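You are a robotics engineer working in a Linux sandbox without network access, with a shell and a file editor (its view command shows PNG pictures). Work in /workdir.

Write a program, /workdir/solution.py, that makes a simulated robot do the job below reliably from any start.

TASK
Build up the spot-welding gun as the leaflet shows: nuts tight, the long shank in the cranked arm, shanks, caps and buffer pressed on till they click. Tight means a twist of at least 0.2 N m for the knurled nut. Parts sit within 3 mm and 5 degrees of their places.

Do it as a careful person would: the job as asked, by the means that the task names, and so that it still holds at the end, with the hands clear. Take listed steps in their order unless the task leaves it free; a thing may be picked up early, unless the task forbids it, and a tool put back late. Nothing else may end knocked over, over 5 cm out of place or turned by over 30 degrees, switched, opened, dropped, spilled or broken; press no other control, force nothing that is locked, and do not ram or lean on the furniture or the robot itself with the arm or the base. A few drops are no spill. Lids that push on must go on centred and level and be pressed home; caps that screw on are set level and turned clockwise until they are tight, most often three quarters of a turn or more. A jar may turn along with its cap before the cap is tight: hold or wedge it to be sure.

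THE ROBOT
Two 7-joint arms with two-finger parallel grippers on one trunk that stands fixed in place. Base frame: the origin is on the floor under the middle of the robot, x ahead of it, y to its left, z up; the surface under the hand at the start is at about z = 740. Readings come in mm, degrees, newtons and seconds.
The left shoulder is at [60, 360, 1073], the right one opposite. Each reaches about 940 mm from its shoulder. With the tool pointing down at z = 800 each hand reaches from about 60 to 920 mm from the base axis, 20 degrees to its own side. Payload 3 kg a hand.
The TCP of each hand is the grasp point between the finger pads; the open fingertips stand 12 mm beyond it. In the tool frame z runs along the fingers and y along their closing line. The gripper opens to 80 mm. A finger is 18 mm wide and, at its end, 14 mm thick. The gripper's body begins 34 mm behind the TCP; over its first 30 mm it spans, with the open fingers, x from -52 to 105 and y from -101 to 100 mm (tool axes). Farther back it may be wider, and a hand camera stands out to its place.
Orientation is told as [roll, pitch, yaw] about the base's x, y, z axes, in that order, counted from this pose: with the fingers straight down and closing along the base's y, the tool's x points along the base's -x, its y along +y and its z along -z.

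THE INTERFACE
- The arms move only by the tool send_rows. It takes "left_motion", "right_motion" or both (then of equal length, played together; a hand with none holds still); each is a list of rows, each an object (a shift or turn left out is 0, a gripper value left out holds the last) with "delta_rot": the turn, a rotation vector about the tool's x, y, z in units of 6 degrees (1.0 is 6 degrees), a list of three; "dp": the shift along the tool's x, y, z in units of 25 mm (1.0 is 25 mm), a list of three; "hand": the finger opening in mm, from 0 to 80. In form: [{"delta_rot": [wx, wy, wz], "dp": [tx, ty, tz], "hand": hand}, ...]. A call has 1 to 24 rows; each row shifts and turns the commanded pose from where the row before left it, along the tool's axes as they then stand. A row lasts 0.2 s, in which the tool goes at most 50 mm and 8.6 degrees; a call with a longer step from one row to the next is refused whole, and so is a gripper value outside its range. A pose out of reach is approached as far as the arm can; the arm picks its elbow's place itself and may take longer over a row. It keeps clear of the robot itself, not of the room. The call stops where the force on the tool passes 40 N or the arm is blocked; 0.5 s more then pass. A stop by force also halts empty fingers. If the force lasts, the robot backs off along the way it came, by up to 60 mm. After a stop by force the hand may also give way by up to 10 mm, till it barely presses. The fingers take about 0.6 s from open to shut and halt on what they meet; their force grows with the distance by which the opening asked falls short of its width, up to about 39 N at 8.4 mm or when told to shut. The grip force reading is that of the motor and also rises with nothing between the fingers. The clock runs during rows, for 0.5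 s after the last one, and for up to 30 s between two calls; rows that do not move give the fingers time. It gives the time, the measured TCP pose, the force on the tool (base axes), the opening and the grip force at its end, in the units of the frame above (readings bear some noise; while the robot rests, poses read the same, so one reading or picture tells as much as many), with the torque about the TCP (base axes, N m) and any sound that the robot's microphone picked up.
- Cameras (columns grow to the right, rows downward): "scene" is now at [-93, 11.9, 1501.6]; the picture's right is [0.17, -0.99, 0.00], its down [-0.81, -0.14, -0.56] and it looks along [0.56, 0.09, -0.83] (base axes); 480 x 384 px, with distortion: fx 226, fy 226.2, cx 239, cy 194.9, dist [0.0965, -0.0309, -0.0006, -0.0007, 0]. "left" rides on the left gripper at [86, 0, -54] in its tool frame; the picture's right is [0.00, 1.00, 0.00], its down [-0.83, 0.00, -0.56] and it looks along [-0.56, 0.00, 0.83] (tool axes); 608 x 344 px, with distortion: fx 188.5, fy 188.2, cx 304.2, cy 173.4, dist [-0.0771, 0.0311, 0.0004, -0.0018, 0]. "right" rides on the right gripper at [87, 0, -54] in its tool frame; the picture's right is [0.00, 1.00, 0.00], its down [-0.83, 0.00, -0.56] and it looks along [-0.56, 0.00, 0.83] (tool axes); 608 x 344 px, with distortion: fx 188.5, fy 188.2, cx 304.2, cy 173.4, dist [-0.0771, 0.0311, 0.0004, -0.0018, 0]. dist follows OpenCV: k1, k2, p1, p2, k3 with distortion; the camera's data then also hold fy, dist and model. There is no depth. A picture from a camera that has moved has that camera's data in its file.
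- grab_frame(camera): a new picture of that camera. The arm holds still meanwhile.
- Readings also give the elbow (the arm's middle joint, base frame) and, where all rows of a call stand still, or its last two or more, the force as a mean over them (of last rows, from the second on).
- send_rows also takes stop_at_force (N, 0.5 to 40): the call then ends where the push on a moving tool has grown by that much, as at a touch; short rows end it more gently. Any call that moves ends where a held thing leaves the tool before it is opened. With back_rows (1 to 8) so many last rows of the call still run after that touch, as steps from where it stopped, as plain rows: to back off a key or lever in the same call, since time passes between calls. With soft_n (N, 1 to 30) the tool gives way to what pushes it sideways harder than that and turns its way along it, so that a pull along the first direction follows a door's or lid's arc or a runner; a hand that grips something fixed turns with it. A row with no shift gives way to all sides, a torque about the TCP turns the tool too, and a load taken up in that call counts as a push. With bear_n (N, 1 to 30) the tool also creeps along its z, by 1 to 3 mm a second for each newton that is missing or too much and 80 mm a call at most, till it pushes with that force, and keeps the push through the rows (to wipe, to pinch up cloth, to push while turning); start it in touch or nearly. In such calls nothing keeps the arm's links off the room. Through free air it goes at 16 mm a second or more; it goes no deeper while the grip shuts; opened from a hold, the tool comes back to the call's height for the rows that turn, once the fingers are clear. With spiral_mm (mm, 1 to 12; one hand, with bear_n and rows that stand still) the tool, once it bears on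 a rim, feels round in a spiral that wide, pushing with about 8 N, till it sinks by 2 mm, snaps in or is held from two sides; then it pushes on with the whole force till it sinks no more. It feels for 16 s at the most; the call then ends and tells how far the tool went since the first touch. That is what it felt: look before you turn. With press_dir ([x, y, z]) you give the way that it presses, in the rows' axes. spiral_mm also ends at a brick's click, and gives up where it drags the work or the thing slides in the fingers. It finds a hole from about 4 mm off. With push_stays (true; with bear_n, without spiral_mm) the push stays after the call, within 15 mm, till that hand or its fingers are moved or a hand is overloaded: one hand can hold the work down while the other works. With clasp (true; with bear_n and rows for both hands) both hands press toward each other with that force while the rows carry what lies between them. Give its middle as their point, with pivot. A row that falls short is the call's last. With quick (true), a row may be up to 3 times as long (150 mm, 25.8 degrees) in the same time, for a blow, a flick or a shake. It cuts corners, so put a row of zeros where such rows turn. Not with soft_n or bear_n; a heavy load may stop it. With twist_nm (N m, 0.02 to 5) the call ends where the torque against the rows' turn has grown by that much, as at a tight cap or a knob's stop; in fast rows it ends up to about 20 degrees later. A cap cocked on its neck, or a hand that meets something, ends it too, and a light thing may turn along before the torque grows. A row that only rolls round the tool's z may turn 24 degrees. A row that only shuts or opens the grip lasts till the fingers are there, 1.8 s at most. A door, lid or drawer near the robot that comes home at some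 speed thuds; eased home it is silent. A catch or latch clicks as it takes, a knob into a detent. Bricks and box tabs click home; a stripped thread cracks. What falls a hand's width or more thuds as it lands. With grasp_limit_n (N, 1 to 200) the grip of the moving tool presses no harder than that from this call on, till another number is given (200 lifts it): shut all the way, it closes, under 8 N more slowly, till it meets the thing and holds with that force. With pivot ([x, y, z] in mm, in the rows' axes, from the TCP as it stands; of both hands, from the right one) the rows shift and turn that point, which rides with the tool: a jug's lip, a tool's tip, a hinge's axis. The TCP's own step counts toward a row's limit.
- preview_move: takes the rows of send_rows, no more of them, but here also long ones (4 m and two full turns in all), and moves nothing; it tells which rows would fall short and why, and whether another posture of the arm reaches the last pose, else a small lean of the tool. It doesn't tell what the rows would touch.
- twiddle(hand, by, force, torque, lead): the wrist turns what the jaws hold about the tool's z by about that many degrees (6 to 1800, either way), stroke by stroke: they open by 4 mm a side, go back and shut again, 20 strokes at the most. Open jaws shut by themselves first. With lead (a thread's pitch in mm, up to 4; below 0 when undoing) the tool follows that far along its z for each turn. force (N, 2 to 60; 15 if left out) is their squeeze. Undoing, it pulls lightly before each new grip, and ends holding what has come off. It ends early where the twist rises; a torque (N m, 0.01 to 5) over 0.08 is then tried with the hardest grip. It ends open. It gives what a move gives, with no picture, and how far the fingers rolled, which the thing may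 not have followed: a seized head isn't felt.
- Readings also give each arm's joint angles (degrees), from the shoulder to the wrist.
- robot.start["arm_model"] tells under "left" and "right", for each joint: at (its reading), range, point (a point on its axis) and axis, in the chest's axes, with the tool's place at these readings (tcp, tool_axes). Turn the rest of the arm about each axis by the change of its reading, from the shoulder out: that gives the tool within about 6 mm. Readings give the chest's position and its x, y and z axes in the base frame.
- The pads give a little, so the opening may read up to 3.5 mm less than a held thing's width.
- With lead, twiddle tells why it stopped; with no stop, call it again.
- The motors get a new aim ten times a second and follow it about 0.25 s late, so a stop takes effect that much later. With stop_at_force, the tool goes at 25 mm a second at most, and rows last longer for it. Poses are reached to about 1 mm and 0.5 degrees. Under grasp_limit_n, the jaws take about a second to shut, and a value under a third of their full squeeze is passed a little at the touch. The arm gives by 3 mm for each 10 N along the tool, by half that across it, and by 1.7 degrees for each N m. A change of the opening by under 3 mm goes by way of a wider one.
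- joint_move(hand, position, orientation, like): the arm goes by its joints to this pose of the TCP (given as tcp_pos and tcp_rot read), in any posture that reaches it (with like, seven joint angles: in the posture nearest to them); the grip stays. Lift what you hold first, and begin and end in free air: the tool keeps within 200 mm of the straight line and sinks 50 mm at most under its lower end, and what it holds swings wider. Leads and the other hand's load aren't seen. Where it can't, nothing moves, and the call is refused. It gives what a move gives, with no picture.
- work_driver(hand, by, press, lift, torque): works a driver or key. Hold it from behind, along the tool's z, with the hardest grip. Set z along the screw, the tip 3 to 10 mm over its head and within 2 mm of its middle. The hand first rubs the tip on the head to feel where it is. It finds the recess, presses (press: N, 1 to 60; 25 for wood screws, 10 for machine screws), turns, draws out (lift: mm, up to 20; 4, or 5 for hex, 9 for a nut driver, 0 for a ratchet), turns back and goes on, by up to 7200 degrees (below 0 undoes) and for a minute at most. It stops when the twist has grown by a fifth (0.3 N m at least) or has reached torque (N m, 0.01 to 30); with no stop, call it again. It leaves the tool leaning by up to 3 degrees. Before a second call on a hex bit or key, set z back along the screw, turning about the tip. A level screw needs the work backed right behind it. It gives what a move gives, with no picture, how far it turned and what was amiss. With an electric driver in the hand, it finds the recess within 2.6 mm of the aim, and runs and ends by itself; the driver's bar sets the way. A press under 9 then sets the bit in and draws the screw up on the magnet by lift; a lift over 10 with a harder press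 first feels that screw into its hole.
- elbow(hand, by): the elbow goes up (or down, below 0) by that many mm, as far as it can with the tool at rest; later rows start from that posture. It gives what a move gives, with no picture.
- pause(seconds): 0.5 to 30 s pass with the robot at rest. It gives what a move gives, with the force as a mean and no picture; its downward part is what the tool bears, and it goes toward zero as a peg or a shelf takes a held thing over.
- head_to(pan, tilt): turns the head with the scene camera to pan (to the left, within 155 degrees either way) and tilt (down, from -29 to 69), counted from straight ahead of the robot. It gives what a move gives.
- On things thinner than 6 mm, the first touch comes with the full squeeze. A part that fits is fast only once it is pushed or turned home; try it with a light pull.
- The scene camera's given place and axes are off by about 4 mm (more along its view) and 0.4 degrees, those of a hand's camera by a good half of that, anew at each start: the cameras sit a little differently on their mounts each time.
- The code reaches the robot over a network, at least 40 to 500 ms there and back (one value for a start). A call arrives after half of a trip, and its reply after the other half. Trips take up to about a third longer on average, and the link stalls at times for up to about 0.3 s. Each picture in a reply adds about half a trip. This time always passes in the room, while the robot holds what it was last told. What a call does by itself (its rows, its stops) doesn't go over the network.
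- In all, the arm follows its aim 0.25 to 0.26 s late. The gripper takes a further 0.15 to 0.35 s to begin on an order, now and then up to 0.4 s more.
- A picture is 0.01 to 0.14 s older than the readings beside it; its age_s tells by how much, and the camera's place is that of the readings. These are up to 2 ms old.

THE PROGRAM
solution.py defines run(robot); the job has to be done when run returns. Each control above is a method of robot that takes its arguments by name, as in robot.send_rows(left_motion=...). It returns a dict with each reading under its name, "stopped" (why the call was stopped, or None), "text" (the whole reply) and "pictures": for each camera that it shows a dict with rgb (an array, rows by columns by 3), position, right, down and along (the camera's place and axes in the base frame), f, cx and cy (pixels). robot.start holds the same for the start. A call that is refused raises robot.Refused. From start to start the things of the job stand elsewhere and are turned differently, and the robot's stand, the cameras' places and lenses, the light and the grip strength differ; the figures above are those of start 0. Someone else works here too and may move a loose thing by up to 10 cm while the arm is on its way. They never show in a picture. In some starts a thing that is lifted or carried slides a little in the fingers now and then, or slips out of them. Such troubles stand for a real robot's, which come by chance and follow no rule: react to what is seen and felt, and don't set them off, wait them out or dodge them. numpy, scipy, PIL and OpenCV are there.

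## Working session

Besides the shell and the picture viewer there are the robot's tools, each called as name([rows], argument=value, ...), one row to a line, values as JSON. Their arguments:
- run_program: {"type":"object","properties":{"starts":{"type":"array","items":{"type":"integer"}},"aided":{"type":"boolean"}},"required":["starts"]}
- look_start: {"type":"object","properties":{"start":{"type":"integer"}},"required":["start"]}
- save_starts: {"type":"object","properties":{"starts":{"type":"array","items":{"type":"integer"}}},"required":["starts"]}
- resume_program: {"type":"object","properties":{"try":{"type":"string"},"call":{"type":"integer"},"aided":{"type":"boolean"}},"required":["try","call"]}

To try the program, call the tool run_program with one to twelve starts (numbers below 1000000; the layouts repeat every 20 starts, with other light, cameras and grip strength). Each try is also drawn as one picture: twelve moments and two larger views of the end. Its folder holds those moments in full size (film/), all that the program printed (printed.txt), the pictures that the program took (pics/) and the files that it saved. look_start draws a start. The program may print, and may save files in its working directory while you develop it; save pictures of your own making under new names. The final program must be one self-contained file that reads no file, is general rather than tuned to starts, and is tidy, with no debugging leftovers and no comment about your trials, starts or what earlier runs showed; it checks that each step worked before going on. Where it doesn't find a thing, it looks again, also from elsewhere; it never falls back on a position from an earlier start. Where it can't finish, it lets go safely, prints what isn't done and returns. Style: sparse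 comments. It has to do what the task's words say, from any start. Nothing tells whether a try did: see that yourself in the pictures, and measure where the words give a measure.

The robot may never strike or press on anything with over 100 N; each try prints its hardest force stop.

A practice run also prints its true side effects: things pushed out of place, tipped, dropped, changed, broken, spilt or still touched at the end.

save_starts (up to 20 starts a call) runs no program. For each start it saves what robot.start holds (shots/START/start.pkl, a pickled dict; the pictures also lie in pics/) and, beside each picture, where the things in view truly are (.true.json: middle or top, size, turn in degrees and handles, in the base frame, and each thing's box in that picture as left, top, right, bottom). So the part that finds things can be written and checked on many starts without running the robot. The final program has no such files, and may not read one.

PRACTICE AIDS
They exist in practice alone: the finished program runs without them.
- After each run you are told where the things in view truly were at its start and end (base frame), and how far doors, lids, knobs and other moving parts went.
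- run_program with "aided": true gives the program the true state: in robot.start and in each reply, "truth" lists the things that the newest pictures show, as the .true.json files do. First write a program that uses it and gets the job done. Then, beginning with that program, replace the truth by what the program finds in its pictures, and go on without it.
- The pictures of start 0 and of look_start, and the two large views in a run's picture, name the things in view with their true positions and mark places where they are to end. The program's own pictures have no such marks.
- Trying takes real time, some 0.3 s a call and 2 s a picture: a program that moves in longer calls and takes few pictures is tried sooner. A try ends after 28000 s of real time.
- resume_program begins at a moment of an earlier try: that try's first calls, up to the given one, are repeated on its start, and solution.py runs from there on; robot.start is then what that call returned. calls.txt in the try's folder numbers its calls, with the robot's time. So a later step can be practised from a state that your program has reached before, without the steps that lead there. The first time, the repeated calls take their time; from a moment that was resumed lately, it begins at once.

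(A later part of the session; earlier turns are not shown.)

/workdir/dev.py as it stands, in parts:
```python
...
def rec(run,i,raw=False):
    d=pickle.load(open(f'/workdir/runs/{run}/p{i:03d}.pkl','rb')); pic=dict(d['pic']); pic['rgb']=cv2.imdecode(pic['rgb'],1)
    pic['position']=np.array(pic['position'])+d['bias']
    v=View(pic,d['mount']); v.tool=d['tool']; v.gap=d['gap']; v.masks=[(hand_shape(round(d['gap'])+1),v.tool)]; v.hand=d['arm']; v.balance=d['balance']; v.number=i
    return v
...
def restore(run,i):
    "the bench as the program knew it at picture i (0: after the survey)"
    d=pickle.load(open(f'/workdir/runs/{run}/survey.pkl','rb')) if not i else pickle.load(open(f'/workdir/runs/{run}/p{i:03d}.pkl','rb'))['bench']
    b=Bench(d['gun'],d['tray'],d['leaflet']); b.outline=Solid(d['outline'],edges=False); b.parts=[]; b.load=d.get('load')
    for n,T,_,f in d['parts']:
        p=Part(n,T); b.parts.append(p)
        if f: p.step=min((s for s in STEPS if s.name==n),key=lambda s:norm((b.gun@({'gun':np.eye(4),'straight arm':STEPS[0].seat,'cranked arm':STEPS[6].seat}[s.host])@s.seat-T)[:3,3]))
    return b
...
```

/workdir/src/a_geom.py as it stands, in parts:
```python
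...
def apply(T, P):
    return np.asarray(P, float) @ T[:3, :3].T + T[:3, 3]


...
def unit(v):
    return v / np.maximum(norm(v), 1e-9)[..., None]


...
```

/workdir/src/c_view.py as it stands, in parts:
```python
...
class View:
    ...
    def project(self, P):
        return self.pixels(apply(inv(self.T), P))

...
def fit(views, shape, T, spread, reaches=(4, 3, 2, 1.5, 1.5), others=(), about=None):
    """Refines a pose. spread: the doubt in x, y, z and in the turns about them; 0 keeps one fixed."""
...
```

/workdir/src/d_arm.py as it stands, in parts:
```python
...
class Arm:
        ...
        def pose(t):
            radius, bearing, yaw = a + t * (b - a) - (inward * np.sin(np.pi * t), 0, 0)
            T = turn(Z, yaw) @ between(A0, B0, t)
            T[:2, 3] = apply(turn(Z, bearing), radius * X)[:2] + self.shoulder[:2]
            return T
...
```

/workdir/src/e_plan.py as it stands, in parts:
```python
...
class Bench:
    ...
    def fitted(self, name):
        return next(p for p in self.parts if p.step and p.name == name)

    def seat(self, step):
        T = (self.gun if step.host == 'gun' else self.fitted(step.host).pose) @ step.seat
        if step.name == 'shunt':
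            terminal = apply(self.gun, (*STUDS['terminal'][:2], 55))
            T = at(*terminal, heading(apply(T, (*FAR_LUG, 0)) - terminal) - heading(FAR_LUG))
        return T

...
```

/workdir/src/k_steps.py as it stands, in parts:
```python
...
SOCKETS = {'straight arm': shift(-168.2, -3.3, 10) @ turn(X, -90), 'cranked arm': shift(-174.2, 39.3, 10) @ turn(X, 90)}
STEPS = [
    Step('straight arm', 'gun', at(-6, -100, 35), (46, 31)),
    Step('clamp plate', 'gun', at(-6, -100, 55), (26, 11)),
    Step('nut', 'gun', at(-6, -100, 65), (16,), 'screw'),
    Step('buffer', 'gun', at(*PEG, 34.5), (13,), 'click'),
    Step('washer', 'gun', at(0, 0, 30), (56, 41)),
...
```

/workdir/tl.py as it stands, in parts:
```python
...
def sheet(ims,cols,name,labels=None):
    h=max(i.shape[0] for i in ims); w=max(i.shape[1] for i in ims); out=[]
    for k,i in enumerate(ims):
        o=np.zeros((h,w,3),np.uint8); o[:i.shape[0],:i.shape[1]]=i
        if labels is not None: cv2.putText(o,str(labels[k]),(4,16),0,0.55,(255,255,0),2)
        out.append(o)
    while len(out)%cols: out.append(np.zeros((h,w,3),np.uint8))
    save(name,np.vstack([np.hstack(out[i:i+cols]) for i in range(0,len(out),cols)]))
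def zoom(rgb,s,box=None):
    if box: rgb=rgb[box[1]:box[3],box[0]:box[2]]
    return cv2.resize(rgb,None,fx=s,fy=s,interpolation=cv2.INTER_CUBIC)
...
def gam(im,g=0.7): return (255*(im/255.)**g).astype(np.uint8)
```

```bash
cd /workdir; for s in 52 53 55 57 58 59 63; do echo "== $s"; sed -n '/^STEP 18/,/^STEP 4/p' runs/018_start$s/log.txt | grep -E '^   \. |push|register|hold|pinch' | awk '/pinch/{n++} n<1 || !/lift 0.65/' | cut -c1-130 | head -24; done
```

```text
== 52
  register p55 host [-6.6 -99.4 35.0] -0.4  <T[-2.0 -0.0 0.0] t0 y0>
  hold p55 0.85/0.71 [0.0 0.0 0.0] [0.0 0.0 0.0] 
  push calls 14 at [-0.3 -0.3 2.3] drop 0 misses  [] pitch 0
  register p56 host [-5.8 -99.4 35.0] 0.0  <T[-1.4 0.7 0.0] t0 y0>
   . sq 4 gap 61.6 gf 2.2 Fax -0.9 Fz 0.2 M -0.01 roll 0.2 z 5.6  p57
   . lift 1.5 gap 61.7 gf 2.7 Fax 1.9 Fz -0.7 M -0.04 roll 1.5 z 6.1  p58
   . sq 6 gap 60.2 gf 7.5 Fax -1.4 Fz -2.3 M -0.08 roll 1.1 z 6.0 snap, pop p59
   . sq 200 gap 73.0 gf 0.1 Fax -1.2 Fz 0.7 M -0.04 roll 1.6 z 6.0  p60
  pinch 4:61.6 ^1.5 6:60.2* 200:73.0 ['snap', 'pop']
  register p61 host [-5.6 -99.5 35.0] -0.0  <T[-1.4 0.9 0.0] t0 y0>
   . sq 4 gap 61.5 gf 1.7 Fax -2.2 Fz 0.8 M 0.00 roll -0.1 z 7.2  p62
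   . lift 1.5 gap 61.0 gf 0.4 Fax -0.3 Fz 0.3 M -0.01 roll 1.3 z 8.4  p63
   . sq 6 gap 60.4 gf 5.0 Fax -0.7 Fz 0.6 M -0.01 roll 1.3 z 8.3 
   . sq 9 gap 60.4 gf 7.3 Fax -0.4 Fz 0.5 M 0.03 roll 1.3 z 8.3 
   . sq 12 gap 60.4 gf 11.0 Fax -0.5 Fz -0.2 M 0.06 roll 1.4 z 8.4 
   . sq 15 gap 60.0 gf 14.5 Fax -1.2 Fz 0.1 M 0.09 roll 1.6 z 8.5 
   . sq 18 gap 60.0 gf 18.3 Fax -0.5 Fz 0.7 M 0.06 roll 1.8 z 8.6 
   . sq 6 gap 60.3 gf 8.9 Fax -0.6 Fz 2.6 M -0.03 roll 1.2 z 8.3 
   . sq 200 gap 72.7 gf 0.1 Fax -0.0 Fz 1.2 M 0.00 roll 7.3 z 10.5  p73
  pinch 4:61.5 ^1.5 6:60.4 9:60.4 12:60.4 15:60.0 18:60.0 6:60.3 ^0.7 ^0.7 ^0.7 ^0.7 ^0.7 ^0.7 ^0.7 ^0.7 ^0.7 200:72.7 ['snap', 'p
  register p74 host [-5.5 -99.4 35.0] -0.1  <T[-1.7 1.0 0.0] t0 y0>
   . sq 4 gap 61.5 gf 2.4 Fax -1.2 Fz 0.4 M -0.04 roll 0.1 z 5.1  p75
   . lift 1.5 gap 61.8 gf 2.7 Fax -1.0 Fz -1.0 M 0.00 roll 1.4 z 6.0  p76
   . sq 6 gap 60.2 gf 6.5 Fax -3.0 Fz 1.0 M -0.21 roll 1.3 z 5.9 
== 53
  register p53 host [-6.4 -99.5 35.0] -0.0  <T[-1.3 -0.2 -0.2] t0 y0>
  hold p53 0.88/0.72 [0.0 0.0 0.0] [0.0 0.0 0.0] 
  push calls 12 at [0.2 0.1 1.9] drop 0 misses  [] pitch 10
  register p54 host [-5.6 -99.6 35.0] 0.3  <T[-0.7 0.6 -0.2] t0 y-0>
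   . sq 4 gap 61.2 gf 1.2 Fax 3.7 Fz 0.4 M 0.02 roll 0.2 z 6.0  p55
   . lift 1.5 gap 61.6 gf 2.3 Fax 0.3 Fz 0.6 M -0.04 roll 1.4 z 6.2  p56
   . sq 6 gap 61.3 gf 6.7 Fax -0.8 Fz -3.8 M -0.01 roll 1.4 z 6.1 
   . sq 9 gap 61.2 gf 8.7 Fax 0.2 Fz -3.3 M -0.00 roll 1.4 z 6.1 
   . sq 12 gap 60.0 gf 10.7 Fax 0.3 Fz -3.3 M -0.14 roll 1.2 z 6.0 snap, pop p57
   . sq 200 gap 73.3 gf 0.0 Fax 0.4 Fz 0.6 M -0.01 roll 1.2 z 6.9  p58
  pinch 4:61.2 ^1.5 6:61.3 9:61.2 12:60.0* 200:73.3 ['snap', 'pop']
  register p59 host [-5.3 -99.8 35.0] 0.2  <T[-0.6 0.9 -0.2] t0 y-0>
   . sq 4 gap 61.3 gf 3.0 Fax 2.6 Fz 2.1 M 0.13 roll 0.0 z 6.1  p60
   . lift 1.5 gap 61.4 gf 2.4 Fax -0.5 Fz -1.5 M 0.04 roll 1.4 z 7.6  p61
   . sq 6 gap 60.2 gf 5.7 Fax -1.9 Fz -0.3 M -0.03 roll 1.3 z 7.7 
   . sq 9 gap 60.4 gf 8.7 Fax -3.3 Fz 1.2 M -0.02 roll 1.2 z 7.7 
   . sq 12 gap 60.2 gf 11.3 Fax -3.1 Fz 0.2 M -0.02 roll 1.1 z 7.6 
   . sq 15 gap 60.0 gf 13.7 Fax -0.6 Fz 0.7 M 0.01 roll 1.3 z 7.7 
   . sq 18 gap 60.0 gf 13.3 Fax -0.6 Fz 0.2 M 0.07 roll 1.3 z 7.7 
   . sq 6 gap 60.4 gf 7.1 Fax -0.3 Fz -0.2 M 0.05 roll 1.3 z 7.7 
   . sq 200 gap 72.9 gf 0.1 Fax 0.5 Fz -0.5 M 0.02 roll 7.1 z 9.8  p71
  pinch 4:61.3 ^1.5 6:60.2 9:60.4 12:60.2 15:60.0 18:60.0 6:60.4 ^0.7 ^0.7 ^0.7 ^0.7 ^0.7 ^0.7 ^0.7 ^0.7 ^0.7 200:72.9 ['snap', 'p
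  register p72 host [-5.2 -100.0 35.0] 0.2  <T[-0.6 1.0 -0.2] t0 y-0>
   . sq 4 gap 61.6 gf 1.7 Fax 2.9 Fz 1.0 M 0.02 roll 0.1 z 6.6  p73
== 55
  register p45 host [-7.0 -100.2 35.0] 0.1  <T[0.1 -0.7 0.1] t0 y-0>
  hold p45 0.85/0.67 [0.0 0.0 0.0] [0.0 0.0 0.0] 
  push calls 13 at [0.8 -0.0 3.2] drop 0 misses  [] pitch 0
  register p46 host [-7.4 -100.4 35.0] 0.3  <T[0.6 -1.1 0.1] t0 y-0>
   . sq 4 gap 61.1 gf 4.2 Fax 1.3 Fz 0.6 M -0.00 roll -0.0 z 6.3  p47
   . lift 2.1 gap 61.5 gf 4.3 Fax 0.8 Fz -0.4 M -0.02 roll 1.5 z 6.6  p48
   . sq 6 gap 61.6 gf 5.0 Fax -0.4 Fz -2.6 M -0.09 roll 1.5 z 6.6 
   . sq 9 gap 61.2 gf 8.1 Fax 0.6 Fz -1.4 M -0.10 roll 1.4 z 6.6 
   . sq 12 gap 59.9 gf 11.4 Fax 0.2 Fz -1.0 M -0.16 roll 1.4 z 6.6 snap, pop p49
   . sq 200 gap 72.8 gf 0.1 Fax -0.2 Fz 0.0 M -0.05 roll 1.9 z 7.1 snap p50
  pinch 4:61.1 ^2.1 6:61.6 9:61.2 12:59.9* 200:72.8* ['snap', 'pop', 'snap']
== 57
  register p44 host [-6.8 -99.8 35.0] 0.0  <T[-0.5 -0.5 0.6] t0 y0>
  hold p44 0.97/0.65 [0.0 0.0 0.0] [0.0 0.0 0.0] 
  push calls 16 at [-0.4 -0.1 3.0] drop 0 misses  [] pitch 0
  register p45 host [-6.2 -99.8 35.0] 0.3  <T[-0.1 0.0 0.6] t0 y-0>
   . sq 4 gap 61.4 gf 6.5 Fax 2.7 Fz 0.8 M 0.02 roll 0.1 z 6.7  p46
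   . lift 2.7 gap 61.4 gf 6.8 Fax 1.3 Fz -0.1 M -0.17 roll 2.6 z 7.7  p47
   . sq 6 gap 61.4 gf 6.1 Fax 0.6 Fz 0.2 M -0.14 roll 2.6 z 7.6 
   . sq 9 gap 61.4 gf 6.5 Fax 0.1 Fz -0.1 M -0.14 roll 2.6 z 7.6 
   . sq 12 gap 60.3 gf 8.1 Fax -1.1 Fz -0.1 M -0.15 roll 2.3 z 7.4 snap, pop p48
   . sq 200 gap 73.5 gf 0.1 Fax 0.7 Fz 0.0 M 0.01 roll 2.8 z 8.1  p49
  pinch 4:61.4 ^2.7 6:61.4 9:61.4 12:60.3* 200:73.5 ['snap', 'pop']
  register p50 host [-5.8 -99.9 35.0] 0.4  <T[0.1 0.5 0.6] t0 y-0>
   . sq 4 gap 61.1 gf 1.2 Fax 3.1 Fz 1.9 M 0.09 roll 0.2 z 5.5  p51
   . lift 2.7 gap 61.5 gf 2.8 Fax 0.4 Fz 0.5 M -0.07 roll 2.4 z 7.2  p52
   . sq 6 gap 60.7 gf 3.6 Fax -1.7 Fz 0.2 M -0.12 roll 2.3 z 7.0 
   . sq 9 gap 60.4 gf 6.9 Fax -3.1 Fz 1.6 M -0.25 roll 2.4 z 7.0 
   . sq 12 gap 60.1 gf 11.9 Fax -3.0 Fz 1.6 M -0.13 roll 2.2 z 6.9 
   . sq 15 gap 59.9 gf 15.4 Fax -2.8 Fz 0.8 M -0.23 roll 2.2 z 6.9 
   . sq 18 gap 59.9 gf 15.4 Fax -3.0 Fz 1.8 M -0.28 roll 2.3 z 6.9 
   . sq 6 gap 60.3 gf 9.2 Fax -3.4 Fz 0.7 M -0.10 roll 2.1 z 6.9 
   . sq 200 gap 72.7 gf 0.1 Fax 0.1 Fz 0.9 M 0.00 roll 7.9 z 8.5  p62
  pinch 4:61.1 ^2.7 6:60.7 9:60.4 12:60.1 15:59.9 18:59.9 6:60.3 ^0.7 ^0.7 ^0.7 ^0.7 ^0.7 ^0.7 ^0.7 ^0.7 ^0.7 200:72.7 ['snap', 'p
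  register p63 host [-5.6 -99.8 35.0] 0.2  <T[-0.3 0.7 0.6] t0 y-0>
   . sq 4 gap 60.3 gf 3.3 Fax 3.6 Fz 0.4 M 0.02 roll 0.4 z 5.7 snap p64
== 58
  register p44 host [-7.1 -99.7 35.0] -0.0  <T[-0.6 0.2 0.4] t0 y0>
  hold p44 1.02/0.65 [0.0 0.0 0.0] [0.0 0.0 0.0] 
  push calls 14 at [0.2 0.0 2.7] drop 0 misses  [] pitch 0
  register p45 host [-6.3 -99.7 35.0] 0.1  <T[-0.3 1.0 0.4] t0 y-0>
   . sq 4 gap 61.2 gf 4.9 Fax 0.0 Fz -1.3 M -0.00 roll 0.0 z 6.2  p46
   . lift 0.9 gap 61.4 gf 4.6 Fax 0.6 Fz -0.1 M -0.08 roll 0.8 z 6.5  p47
   . sq 6 gap 61.4 gf 4.6 Fax 0.7 Fz 0.2 M -0.07 roll 0.9 z 6.7 
   . sq 9 gap 60.3 gf 6.8 Fax -1.2 Fz -0.3 M -0.10 roll 0.7 z 6.5 snap p48
   . sq 200 gap 73.1 gf 0.1 Fax -0.2 Fz -1.0 M 0.01 roll 0.7 z 6.5  p49
  pinch 4:61.2 ^0.9 6:61.4 9:60.3* 200:73.1 ['snap']
== 59
  register p67 host [-6.6 -99.7 35.0] 0.1  <T[0.7 -0.5 0.1] t0 y-0>
  hold p67 1.13/0.58 [-0.1 -0.3 -1.8] [0.0 -0.0 -0.0] 
  push calls 14 at [-1.5 0.2 1.6] drop 0 misses  ['pop', 'snap'] pitch 0
  register p68 host [-5.6 -99.8 35.0] 0.3  <T[1.0 0.4 0.1] t0 y-0>
   . sq 4 gap 61.4 gf 0.8 Fax 1.2 Fz -0.8 M 0.01 roll 0.1 z 6.3  p69
   . lift 2.7 gap 61.7 gf 2.9 Fax 0.3 Fz 0.0 M -0.03 roll 2.6 z 6.6  p70
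   . sq 6 gap 60.6 gf 3.5 Fax -2.8 Fz 0.0 M -0.02 roll 2.3 z 7.8 snap p71
   . sq 200 gap 72.6 gf 0.1 Fax 1.0 Fz 0.7 M 0.03 roll 2.7 z 7.1  p72
  pinch 4:61.4 ^2.7 6:60.6* 200:72.6 ['pop', 'snap', 'snap']
== 63
  register p45 host [-6.7 -99.9 35.0] 0.1  <T[-1.0 -0.6 0.1] t0 y-0>
  hold p45 0.89/0.68 [0.0 0.0 0.0] [0.0 0.0 0.0] 
  push calls 14 at [0.2 -0.3 2.6] drop 0 misses  [] pitch 0
  register p46 host [-6.1 -100.0 35.0] 0.4  <T[-0.6 0.1 0.1] t0 y-0>
   . sq 4 gap 60.5 gf 5.8 Fax -0.7 Fz -0.1 M 0.05 roll 0.0 z 6.9 snap, pop p47
   . sq 200 gap 72.3 gf 0.1 Fax 0.1 Fz -0.2 M -0.01 roll 0.1 z 6.9  p48
  pinch 4:60.5* 200:72.3 ['snap', 'pop']
  register p49 host [-5.7 -99.9 35.0] 0.3  <T[-0.7 0.4 0.1] t0 y-0>
   . sq 4 gap 60.3 gf 2.5 Fax 3.1 Fz 2.1 M 0.02 roll 0.3 z 7.4  p50
   . lift 2.7 gap 60.2 gf 2.0 Fax -0.2 Fz -1.4 M -0.03 roll 2.4 z 9.1  p51
   . sq 6 gap 60.3 gf 6.0 Fax -2.6 Fz 0.5 M -0.00 roll 2.3 z 9.0 
   . sq 9 gap 60.3 gf 6.5 Fax -3.1 Fz 0.2 M -0.03 roll 2.3 z 9.1 
   . sq 12 gap 59.8 gf 10.6 Fax 0.5 Fz 1.4 M -0.07 roll 2.6 z 9.2 
   . sq 15 gap 59.6 gf 14.9 Fax 0.1 Fz 0.4 M -0.07 roll 2.5 z 9.2 
   . sq 18 gap 59.5 gf 19.4 Fax 0.0 Fz 0.8 M -0.04 roll 2.5 z 9.1 
   . sq 6 gap 60.0 gf 8.3 Fax -1.6 Fz 0.4 M -0.05 roll 2.4 z 9.1 
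   . sq 200 gap 73.1 gf 0.0 Fax 0.5 Fz 1.1 M 0.02 roll 8.2 z 10.7  p61
  pinch 4:60.3 ^2.7 6:60.3 9:60.3 12:59.8 15:59.6 18:59.5 6:60.0 ^0.7 ^0.7 ^0.7 ^0.7 ^0.7 ^0.7 ^0.7 ^0.7 ^0.7 200:73.1 ['snap', 'p
  register p62 host [-5.7 -99.9 35.0] 0.3  <T[-0.7 0.4 0.1] t0 y-0>
   . sq 4 gap 60.7 gf 1.8 Fax 0.7 Fz -0.9 M 0.03 roll -0.4 z 6.4 snap p63
   . sq 200 gap 72.5 gf 0.0 Fax -0.1 Fz -0.2 M -0.01 roll -0.4 z 6.8  p64
  pinch 4:60.7* 200:72.5 ['snap', 'pop', 'snap']
```

```bash
cd /workdir; cat dev.py | head -60; grep -n "heard" runs/018_start52/log.txt | cut -c1-50,150-400 | head -5; grep -n "shank\|'cap'" src/h_parts.py src/b_model.py | cut -c1-260
```

```text
import glob as _g,pickle,json,sys,time
for _f in sorted(_g.glob('/workdir/src/[a-y]_*.py')): exec(compile(open(_f).read(),_f,'exec'))
from tl import load,save,sheet,zoom,gam,pk,grid
np.set_printoptions(precision=2,suppress=True,linewidth=170)
def overlay(view,items,s=4,box=None,others=(),g=0.7,pad=14):
    pts=[]
    for shape,T in items:
        idx=seen_edges(view,shape,T,others,5000); pts.append(view.project(apply(T,shape.P[idx])))
    allp=np.vstack(pts)
    if box is None:
        if not len(allp): return np.zeros((10,10,3),np.uint8)
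        box=np.r_[np.maximum(allp.min(0)-pad,0),np.minimum(allp.max(0)+pad,view.size)].astype(int)
    im=gam(zoom(np.clip(view.img,0,255).astype(np.uint8),s,list(box)),g)
    for k,uv in enumerate(pts):
        for p in (uv-box[:2]+.5)*s-.5: cv2.circle(im,(int(p[0]*8),int(p[1]*8)),8,[(0,255,0),(0,255,255),(255,0,255),(255,255,0)][k%4],-1,cv2.LINE_AA,3)
    return im
def lastrun(): return sorted(_g.glob('/workdir/runs/0*'))[-1].split('/')[-1]
def kept(run,i):
    tag,d,gap,items=pk(run,i); v=View.__new__(View); v.__dict__.update(d); v.img=v.img.astype(np.float32)
    v.masks=[(hand_shape(round(gap)+1),v.tool)]; return tag,v,items
def show(run,ids=None,cols=4,s=3,box=(224,130,384,290),name='v/a.png'):
    ids=ids or range(1,1+len(_g.glob(f'/workdir/runs/{run}/p[0-9]*.pkl'))); ims=[];lab=[]
    for i in ids:
        tag,v,items=kept(run,i); ims.append(overlay(v,[(SHAPES[n],T) for n,T in items],s,np.array(box))); lab.append(f'{i} {tag}')
    sheet(ims,cols,name,lab)
class FakeArm:
    def __init__(s,n): s.name=n; s.mount=np.eye(4); s.bias=np.zeros(3); s.balance=None
def rec(run,i,raw=False):
    d=pickle.load(open(f'/workdir/runs/{run}/p{i:03d}.pkl','rb')); pic=dict(d['pic']); pic['rgb']=cv2.imdecode(pic['rgb'],1)
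    pic['position']=np.array(pic['position'])+d['bias']
    v=View(pic,d['mount']); v.tool=d['tool']; v.gap=d['gap']; v.masks=[(hand_shape(round(d['gap'])+1),v.tool)]; v.hand=d['arm']; v.balance=d['balance']; v.number=i
    return v
def npics(run): return len(_g.glob(f'/workdir/runs/{run}/p[0-9]*.pkl'))
def restore(run,i):
    "the bench as the program knew it at picture i (0: after the survey)"
    d=pickle.load(open(f'/workdir/runs/{run}/survey.pkl','rb')) if not i else pickle.load(open(f'/workdir/runs/{run}/p{i:03d}.pkl','rb'))['bench']
    b=Bench(d['gun'],d['tray'],d['leaflet']); b.outline=Solid(d['outline'],edges=False); b.parts=[]; b.load=d.get('load')
    for n,T,_,f in d['parts']:
        p=Part(n,T); b.parts.append(p)
        if f: p.step=min((s for s in STEPS if s.name==n),key=lambda s:norm((b.gun@({'gun':np.eye(4),'straight arm':STEPS[0].seat,'cranked arm':STEPS[6].seat}[s.host])@s.seat-T)[:3,3]))
    return b
def shots(run,ids,s=3,cols=4,box=None,name='v/a.png',g=0.7,size=(160,140),plain=False):
    "crops with the poses that the program fitted"
    I=pickle.load(open(f'/workdir/runs/{run}/items.pkl','rb')); ims=[]
    for i in ids:
        v=rec(run,i); it=I.get(i,[])[-2:]
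        if it: v.T=it[-1][2]
        c=v.project(apply(it[-1][1],SHAPES[it[-1][0]].centre)) if it else v.size/2
        lo=np.clip(c-np.array(size)/2,0,v.size-size).astype(int); bx=np.array(box) if box else np.r_[lo,lo+size]
        ims.append(overlay(v,[(SHAPES[n],T) for n,T,_ in it],s,bx,g=g) if it and not plain else gam(zoom(np.clip(v.img,0,255).astype(np.uint8),s,list(bx)),g))
    sheet(ims,cols,name,[str(i) for i in ids])
467:    [332] l 3  t656.2 [521.4 315.1 793.3] r[-0d': 'snap'}
546:    [380] l 5 {'grasp_limit_n': 6} t738.2 [51441 -47 26 -44] {'heard': 'snap pop'}
752:    [520] l 5 {'grasp_limit_n': 6} t933.8 [515-47 25 -44] {'heard': 'snap'}
1315:    [852] l 5 {'grasp_limit_n': 6} t1482.6 [6123 -16 28 -77] {'heard': 'snap'}
src/b_model.py:52:def shank_shape(body):
src/b_model.py:92:    'short shank': shank_shape(14.6),
src/b_model.py:93:    'long shank': shank_shape(28),
src/b_model.py:94:    'cap': Shape([Solid(lathe((8, 0), (8, 13), (7.4, 16.5), (5.8, 19.7), (3, 22.3)), 'copper')], [hole((0, 0, 0), 5.8, -Z)]),
```

```bash
cd /workdir; sed -n 50,58p src/b_model.py; sed -n '546p' runs/018_start52/log.txt; grep -h "snap" runs/018_start52/calls.txt | head -3; export OMP_NUM_THREADS=1; python - <<'E'
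from dev import *
run='018_start52'
b=restore(run,57); seat=b.seat(STEPS[18]); ims=[]; ids=[57,58,59,60,62,63,68,73]
for i in ids:
    v=rec(run,i); c=v.project(apply(seat,(0,0,-8))); lo=(c-(70,30)).astype(int)
    ims.append(gam(zoom(np.clip(v.img,0,255).astype(np.uint8),5,list(np.r_[lo,lo+(140,60)])),.7))
sheet(ims,2,'v/a.png',[str(i) for i in ids])
E
```

```text
def shank_shape(body):
    return Shape([Solid(lathe((4.3, 0), (5.5, 2), (5.6, 16)), 'copper'), Solid(post(0, 0, 8, 15.3, 15.3 + body), 'copper'),
                  Solid(lathe((5.5, 15 + body), (5.4, 21 + body), (4.3, 22.7 + body)), 'copper')])


def three_holes(height):
    return [rim for x, r in ((-22, 3.8), (0, 5), (22, 3.8)) for rim in bore(x, 0, r, 0, height)]
    [380] l 5 {'grasp_limit_n': 6} t738.2 [514.6 313.1 791.0] r[1.1 10.1 -90.1] F[0.0 -0.8 -2.7] M[-0.02 0.08 0.01] gap 60.2 gf 7.5 q[-20 22 23 141 -47 26 -44] {'heard': 'snap pop'}
```

View /workdir/v/a.png

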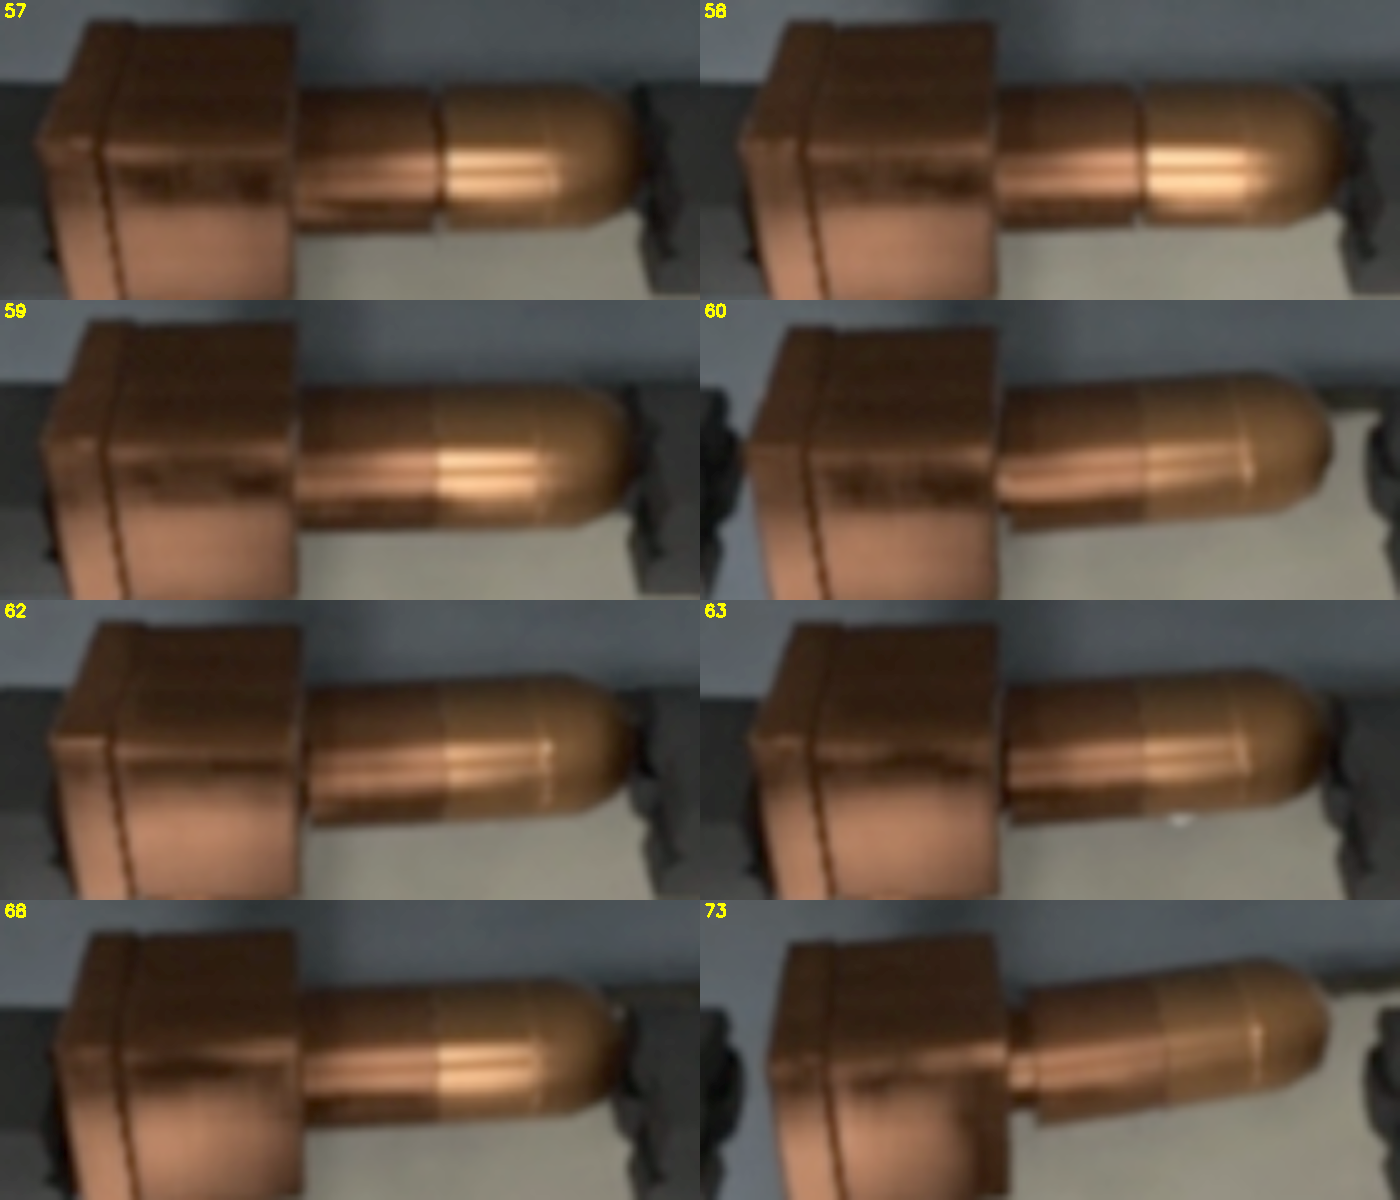

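```bash
cd /workdir; export OMP_NUM_THREADS=1; cat > s7.py <<'E'
from dev import *
import re
def side_view(v,S,s=7,z=(-4,58),w=14):
    "the picture on the plane through the socket's axis that faces the camera"
    ax=S[:3,2]; o=apply(S,(0,0,30)); u=unit(np.cross(ax,v.eye-o)); u*=np.sign(-u[2])
    zz,ww=np.meshgrid(np.arange(z[0],z[1],1/s),np.arange(-w,w,1/s)); P=S[:3,3]+zz[...,None]*ax+ww[...,None]*u
    uv=v.project(P.reshape(-1,3)).reshape(*zz.shape,2).astype('f4')
    im=gam(np.clip(cv2.remap(v.img,uv[...,0],uv[...,1],cv2.INTER_CUBIC),0,255).astype(np.uint8),.7)
    for y in (-8,8): im[int((w+y)*s),::4]=(0,255,0)
    return im,u
if __name__=='__main__':
    run='018_start'+sys.argv[1]; ids=eval(sys.argv[2]); k=int(sys.argv[3]) if sys.argv[3:] else 18; ims=[]
    for i in ids:
        v=rec(run,i); b=restore(run,i); host=b.fitted(STEPS[k].host)
        T=fit([v],host.shape,host.pose,(1,1,0,0,0,0.3),(4,3,2,1.5,1.5),about=host.pose@SOCKETS[STEPS[k].host])
        im,u=side_view(v,T@SOCKETS[STEPS[k].host],z=(-4,58+13*(k==19))); ims.append(im)
    print(u); sheet(ims,3,'v/a.png',[str(i) for i in ids])
E
python s7.py 52 "[56]+list(range(59,76))"; sed -n '/^STEP 18/,/^STEP 4/p' runs/018_start52/log.txt | grep -E '^   \. ' | sed -n 5,22p | cut -c1-100
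```

```text
[ 0.    0.71 -0.71]
   . sq 4 gap 61.5 gf 1.7 Fax -2.2 Fz 0.8 M 0.00 roll -0.1 z 7.2  p62
   . lift 1.5 gap 61.0 gf 0.4 Fax -0.3 Fz 0.3 M -0.01 roll 1.3 z 8.4  p63
   . sq 6 gap 60.4 gf 5.0 Fax -0.7 Fz 0.6 M -0.01 roll 1.3 z 8.3 
   . sq 9 gap 60.4 gf 7.3 Fax -0.4 Fz 0.5 M 0.03 roll 1.3 z 8.3 
   . sq 12 gap 60.4 gf 11.0 Fax -0.5 Fz -0.2 M 0.06 roll 1.4 z 8.4 
   . sq 15 gap 60.0 gf 14.5 Fax -1.2 Fz 0.1 M 0.09 roll 1.6 z 8.5 
   . sq 18 gap 60.0 gf 18.3 Fax -0.5 Fz 0.7 M 0.06 roll 1.8 z 8.6 
   . sq 6 gap 60.3 gf 8.9 Fax -0.6 Fz 2.6 M -0.03 roll 1.2 z 8.3 
   . lift 0.65 gap 60.2 gf 8.7 Fax 0.4 Fz 0.5 M 0.03 roll 1.7 z 8.6  p64
   . lift 0.65 gap 60.2 gf 8.5 Fax 0.1 Fz 1.5 M 0.01 roll 2.7 z 8.9  p65
   . lift 0.65 gap 60.1 gf 8.8 Fax -2.4 Fz 0.9 M -0.01 roll 3.0 z 9.1  p66
   . lift 0.65 gap 60.1 gf 8.3 Fax -3.8 Fz 4.7 M -0.21 roll 3.3 z 9.2  p67
   . lift 0.65 gap 60.0 gf 8.2 Fax -1.0 Fz 1.2 M -0.19 roll 3.9 z 9.5  p68
   . lift 0.65 gap 60.2 gf 7.7 Fax -3.4 Fz 2.1 M -0.26 roll 4.5 z 9.7  p69
   . lift 0.65 gap 60.3 gf 8.4 Fax -3.5 Fz 1.5 M -0.27 roll 5.0 z 9.9  p70
   . lift 0.65 gap 60.6 gf 8.6 Fax 0.1 Fz 1.3 M -0.17 roll 5.8 z 10.3  p71
   . lift 0.65 gap 60.9 gf 7.9 Fax 2.0 Fz 0.7 M -0.19 roll 6.7 z 10.6  p72
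   . sq 200 gap 72.7 gf 0.1 Fax -0.0 Fz 1.2 M 0.00 roll 7.3 z 10.5  p73
```

View /workdir/v/a.png

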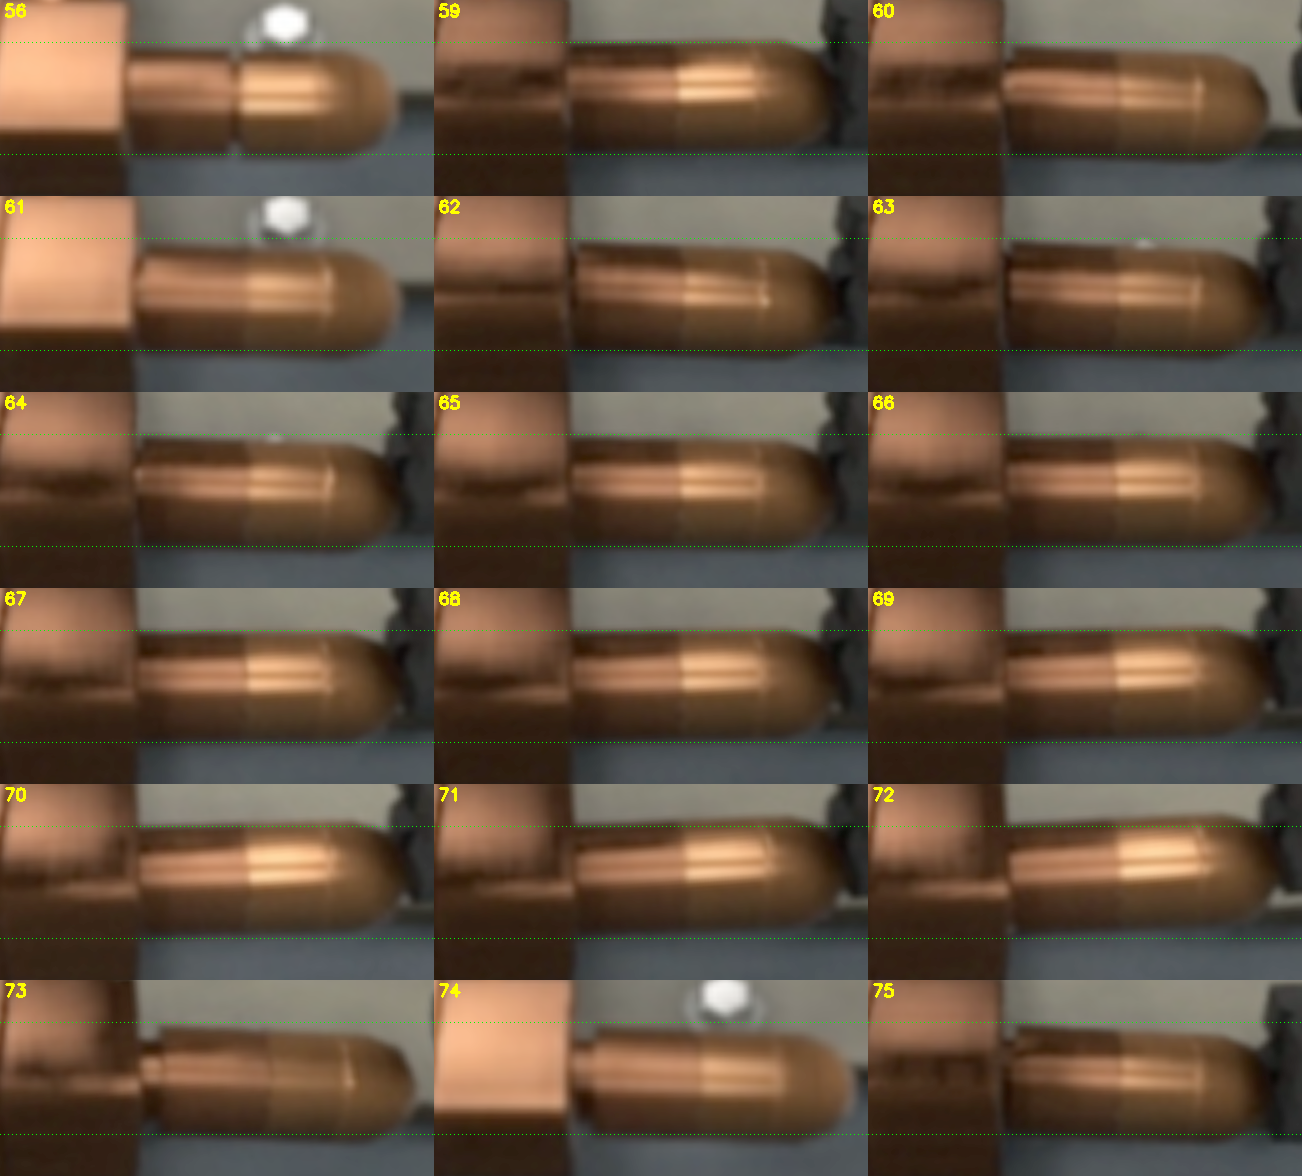

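```bash
cd /workdir; sed -n '/^def pinch/,/^def hub\|^def swing\|^def centre/p' bak/src017/p_fit.py | grep -v '^$' | sed -n 14,75p; grep -h "pinch\|reseat" runs/017*/log.txt runs/016*/log.txt runs/015*/log.txt | grep pop | cut -c1-150 | head -60
```

```text
    if arm is None or not station.travel(arm, shift(0, 0, 35) @ tool, opening):
        return False
    station.register(arm.look(), step.host)
    tool = min((T for _, T in tools()), key=lambda T: apart(T, tool))
    there = come_down(arm, tool, 20)
    if there:
        arm.tare()
        heard = len(arm.sounds)
        for force in PINCH_FORCES:
            arm.squeeze(force)
            there = arm.gap > width - 4
            if not there or station.clicks > 0 or 'snap' in arm.sounds[heard:]:
                break
        if there and step.host == 'cranked arm':
            middle = bench.seat(MOUNTING[step.host])
            arm.press(((middle - host.pose) @ step.seat)[:3, 3] @ tool[:3, 1] * tool[:3, 1], 3)
            bench.move_host(host, middle)
        arm.squeeze(FULL_GRIP, opening)
    arm.nudge(35 * Z)
    return there
def reseat(station, shank):
    """Draws a shank a little way out, unless it is fast, and pushes it in again till it clicks."""
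    axis, point = shank.pose[:3, 2], apply(shank.pose, (0, 0, HOLDS[shank.name][0][0][2] + 1))
    tools = [((pitch / 28) ** 2, tool_pose(point, heading(axis) + half, pitch) @ shift(0, 0, -8)) for half in (0, 180) for pitch in PITCHES[:7]]
    arm, tool, opening = best_hand(station, tools, 16, (12,), shank)
    if arm and station.travel(arm, shift(0, 0, 30) @ tool, opening):
        if come_down(arm, tool):
            clicks = station.clicks
            arm.tare()
            arm.squeeze(4)
            arm.ease(1.5)
            arm.squeeze(FULL_GRIP)
            fast = station.clicks > clicks or arm.press(4.5 * axis, 3.5)
            if not fast or station.clicks < clicks:
                arm.press(-14 * axis, 7)
            arm.ease()
            arm.grip(opening)
        arm.nudge(30 * Z)
def click_home(station, part, step):
    """Presses till this step has brought one more click than pops; a cap may knock its shank loose."""
    if step.name not in ELECTRODE:
        for _ in range(3):
            if station.clicks < 1:
                press_down(station, part, 14)
        return station.clicks > 0
    shanks = sorted((p for p in station.bench.parts if 'shank' in p.name and (p.step or p is part)),
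                    key=lambda p: norm(p.centre - part.centre))
    for attempt in range(5):
        if attempt:
            reseat(station, shanks[-1 if attempt == 3 and 'pop' in station.sounds else 0])
        if (station.clicks < 1 or step.host == 'cranked arm') and not pinch(station, part, step):
            return False
        if station.clicks > 0:
            return True
    return False
def swing_crank(station):
  pinch 3:60.1* 200:73.6 ['snap', 'pop']
 !reseat short shank 4:15.8 200:15.2 ['snap', 'pop', 'snap']
 !pinch failed 3:63.0 200:79.7 ['pop']
 !pinch failed 3:60.6 200:80.0 ['pop', 'snap']
  pinch 3:60.8* 200:72.7 ['pop', 'snap', 'snap', 'pop']
 !reseat short shank 4:15.7 200:14.7 ['pop', 'snap', 'snap', 'pop', 'snap']
  pinch 3:73.1* 200:80.0 ['snap', 'pop']
 !reseat long shank 4:15.4 200:14.4 ['snap', 'pop']
  pinch 3:73.5 6:73.5 9:73.5 12:73.6 15:73.3 18:73.3 200:79.9 ['snap', 'pop']
 !reseat long shank 4:15.5 200:14.8* ['snap', 'pop', 'pop', 'snap']
  pinch 3:74.4 6:73.5* 200:79.9 ['snap', 'pop', 'pop', 'snap', 'snap', 'pop']
 !reseat short shank 4:15.7 200:14.7 ['snap', 'pop', 'pop', 'snap', 'snap', 'pop', 'pop', 'snap']
  pinch 3:73.2 6:73.2 9:73.2 12:73.1 15:73.1 18:72.6 200:80.1 ['snap', 'pop', 'pop', 'snap', 'snap', 'pop', 'pop', 'snap']
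 !reseat long shank 4:15.6 200:14.5 ['snap', 'pop', 'pop', 'snap', 'snap', 'pop', 'pop', 'snap', 'snap']
  pinch 3:73.4 200:80.1 ['snap', 'pop', 'pop', 'snap', 'snap', 'pop', 'pop', 'snap', 'snap']
  pinch 3:60.2* 200:73.1 ['snap', 'pop']
 !reseat short shank 4:15.5 200:14.7 ['snap', 'pop', 'snap']
  pinch 3:73.6* 200:80.2 ['pop', 'snap', 'snap', 'pop']
 !reseat long shank 4:15.6 200:14.5 ['pop', 'snap', 'snap', 'pop']
  pinch 3:73.9 6:73.7 9:73.3 12:73.5 15:73.4 18:73.3 200:80.0 ['pop', 'snap', 'snap', 'pop']
 !reseat long shank 4:15.2 200:15.2 ['pop', 'snap', 'snap', 'pop']
  pinch 3:73.8 6:73.3 9:73.2 12:73.3 15:73.2 18:73.3 200:79.9 ['pop', 'snap', 'snap', 'pop']
 !reseat short shank 4:15.5 200:15.2 ['pop', 'snap', 'snap', 'pop', 'pop', 'snap']
  pinch 3:73.6 6:73.5 9:73.3 12:73.2 15:73.0 18:73.0 200:80.1 ['pop', 'snap', 'snap', 'pop', 'pop', 'snap']
 !reseat long shank 4:15.9 200:15.0 ['pop', 'snap', 'snap', 'pop', 'pop', 'snap']
  pinch 3:73.6 6:73.5 9:73.4 12:73.3 15:73.3 18:73.2 200:80.1 ['pop', 'snap', 'snap', 'pop', 'pop', 'snap']
  pinch 3:61.4 6:61.3 9:61.2 12:59.7* 200:73.0 ['snap', 'pop']
 !reseat short shank 4:15.7 200:15.2 ['snap', 'pop', 'snap']
  pinch 3:61.3 6:60.1* 200:73.4 ['snap', 'pop']
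 !reseat short shank 4:15.3 200:14.6 ['snap', 'pop', 'snap']
  pinch 3:61.4 6:61.4 9:61.3 12:59.9* 200:73.3 ['snap', 'pop']
 !reseat short shank 4:15.8 200:15.3 ['snap', 'pop', 'snap']
 !pinch failed 3:28.9 200:79.5 ['pop']
 !pinch failed 3:35.2 200:80.2 ['pop', 'pop']
  pinch 3:61.5 6:60.4* 200:73.2 ['snap', 'pop']
 !reseat short shank 4:15.4 200:15.0 ['snap', 'pop']
  pinch 3:60.6 6:60.6 9:60.3 12:60.5 15:60.5 18:60.5 200:73.1 ['snap', 'pop']
 !reseat short shank 4:15.7 200:14.9 ['snap', 'pop', 'snap']
  pinch 3:74.4 6:74.4 9:73.2* 200:79.9 ['snap', 'pop']
 !reseat long shank 4:15.6 200:14.5* ['snap', 'pop', 'pop', 'snap']
 !pinch failed 3:59.5 200:80.2 ['snap', 'pop', 'pop', 'snap']
 !pinch failed 3:59.6 200:79.6 ['snap', 'pop', 'pop', 'snap']
```

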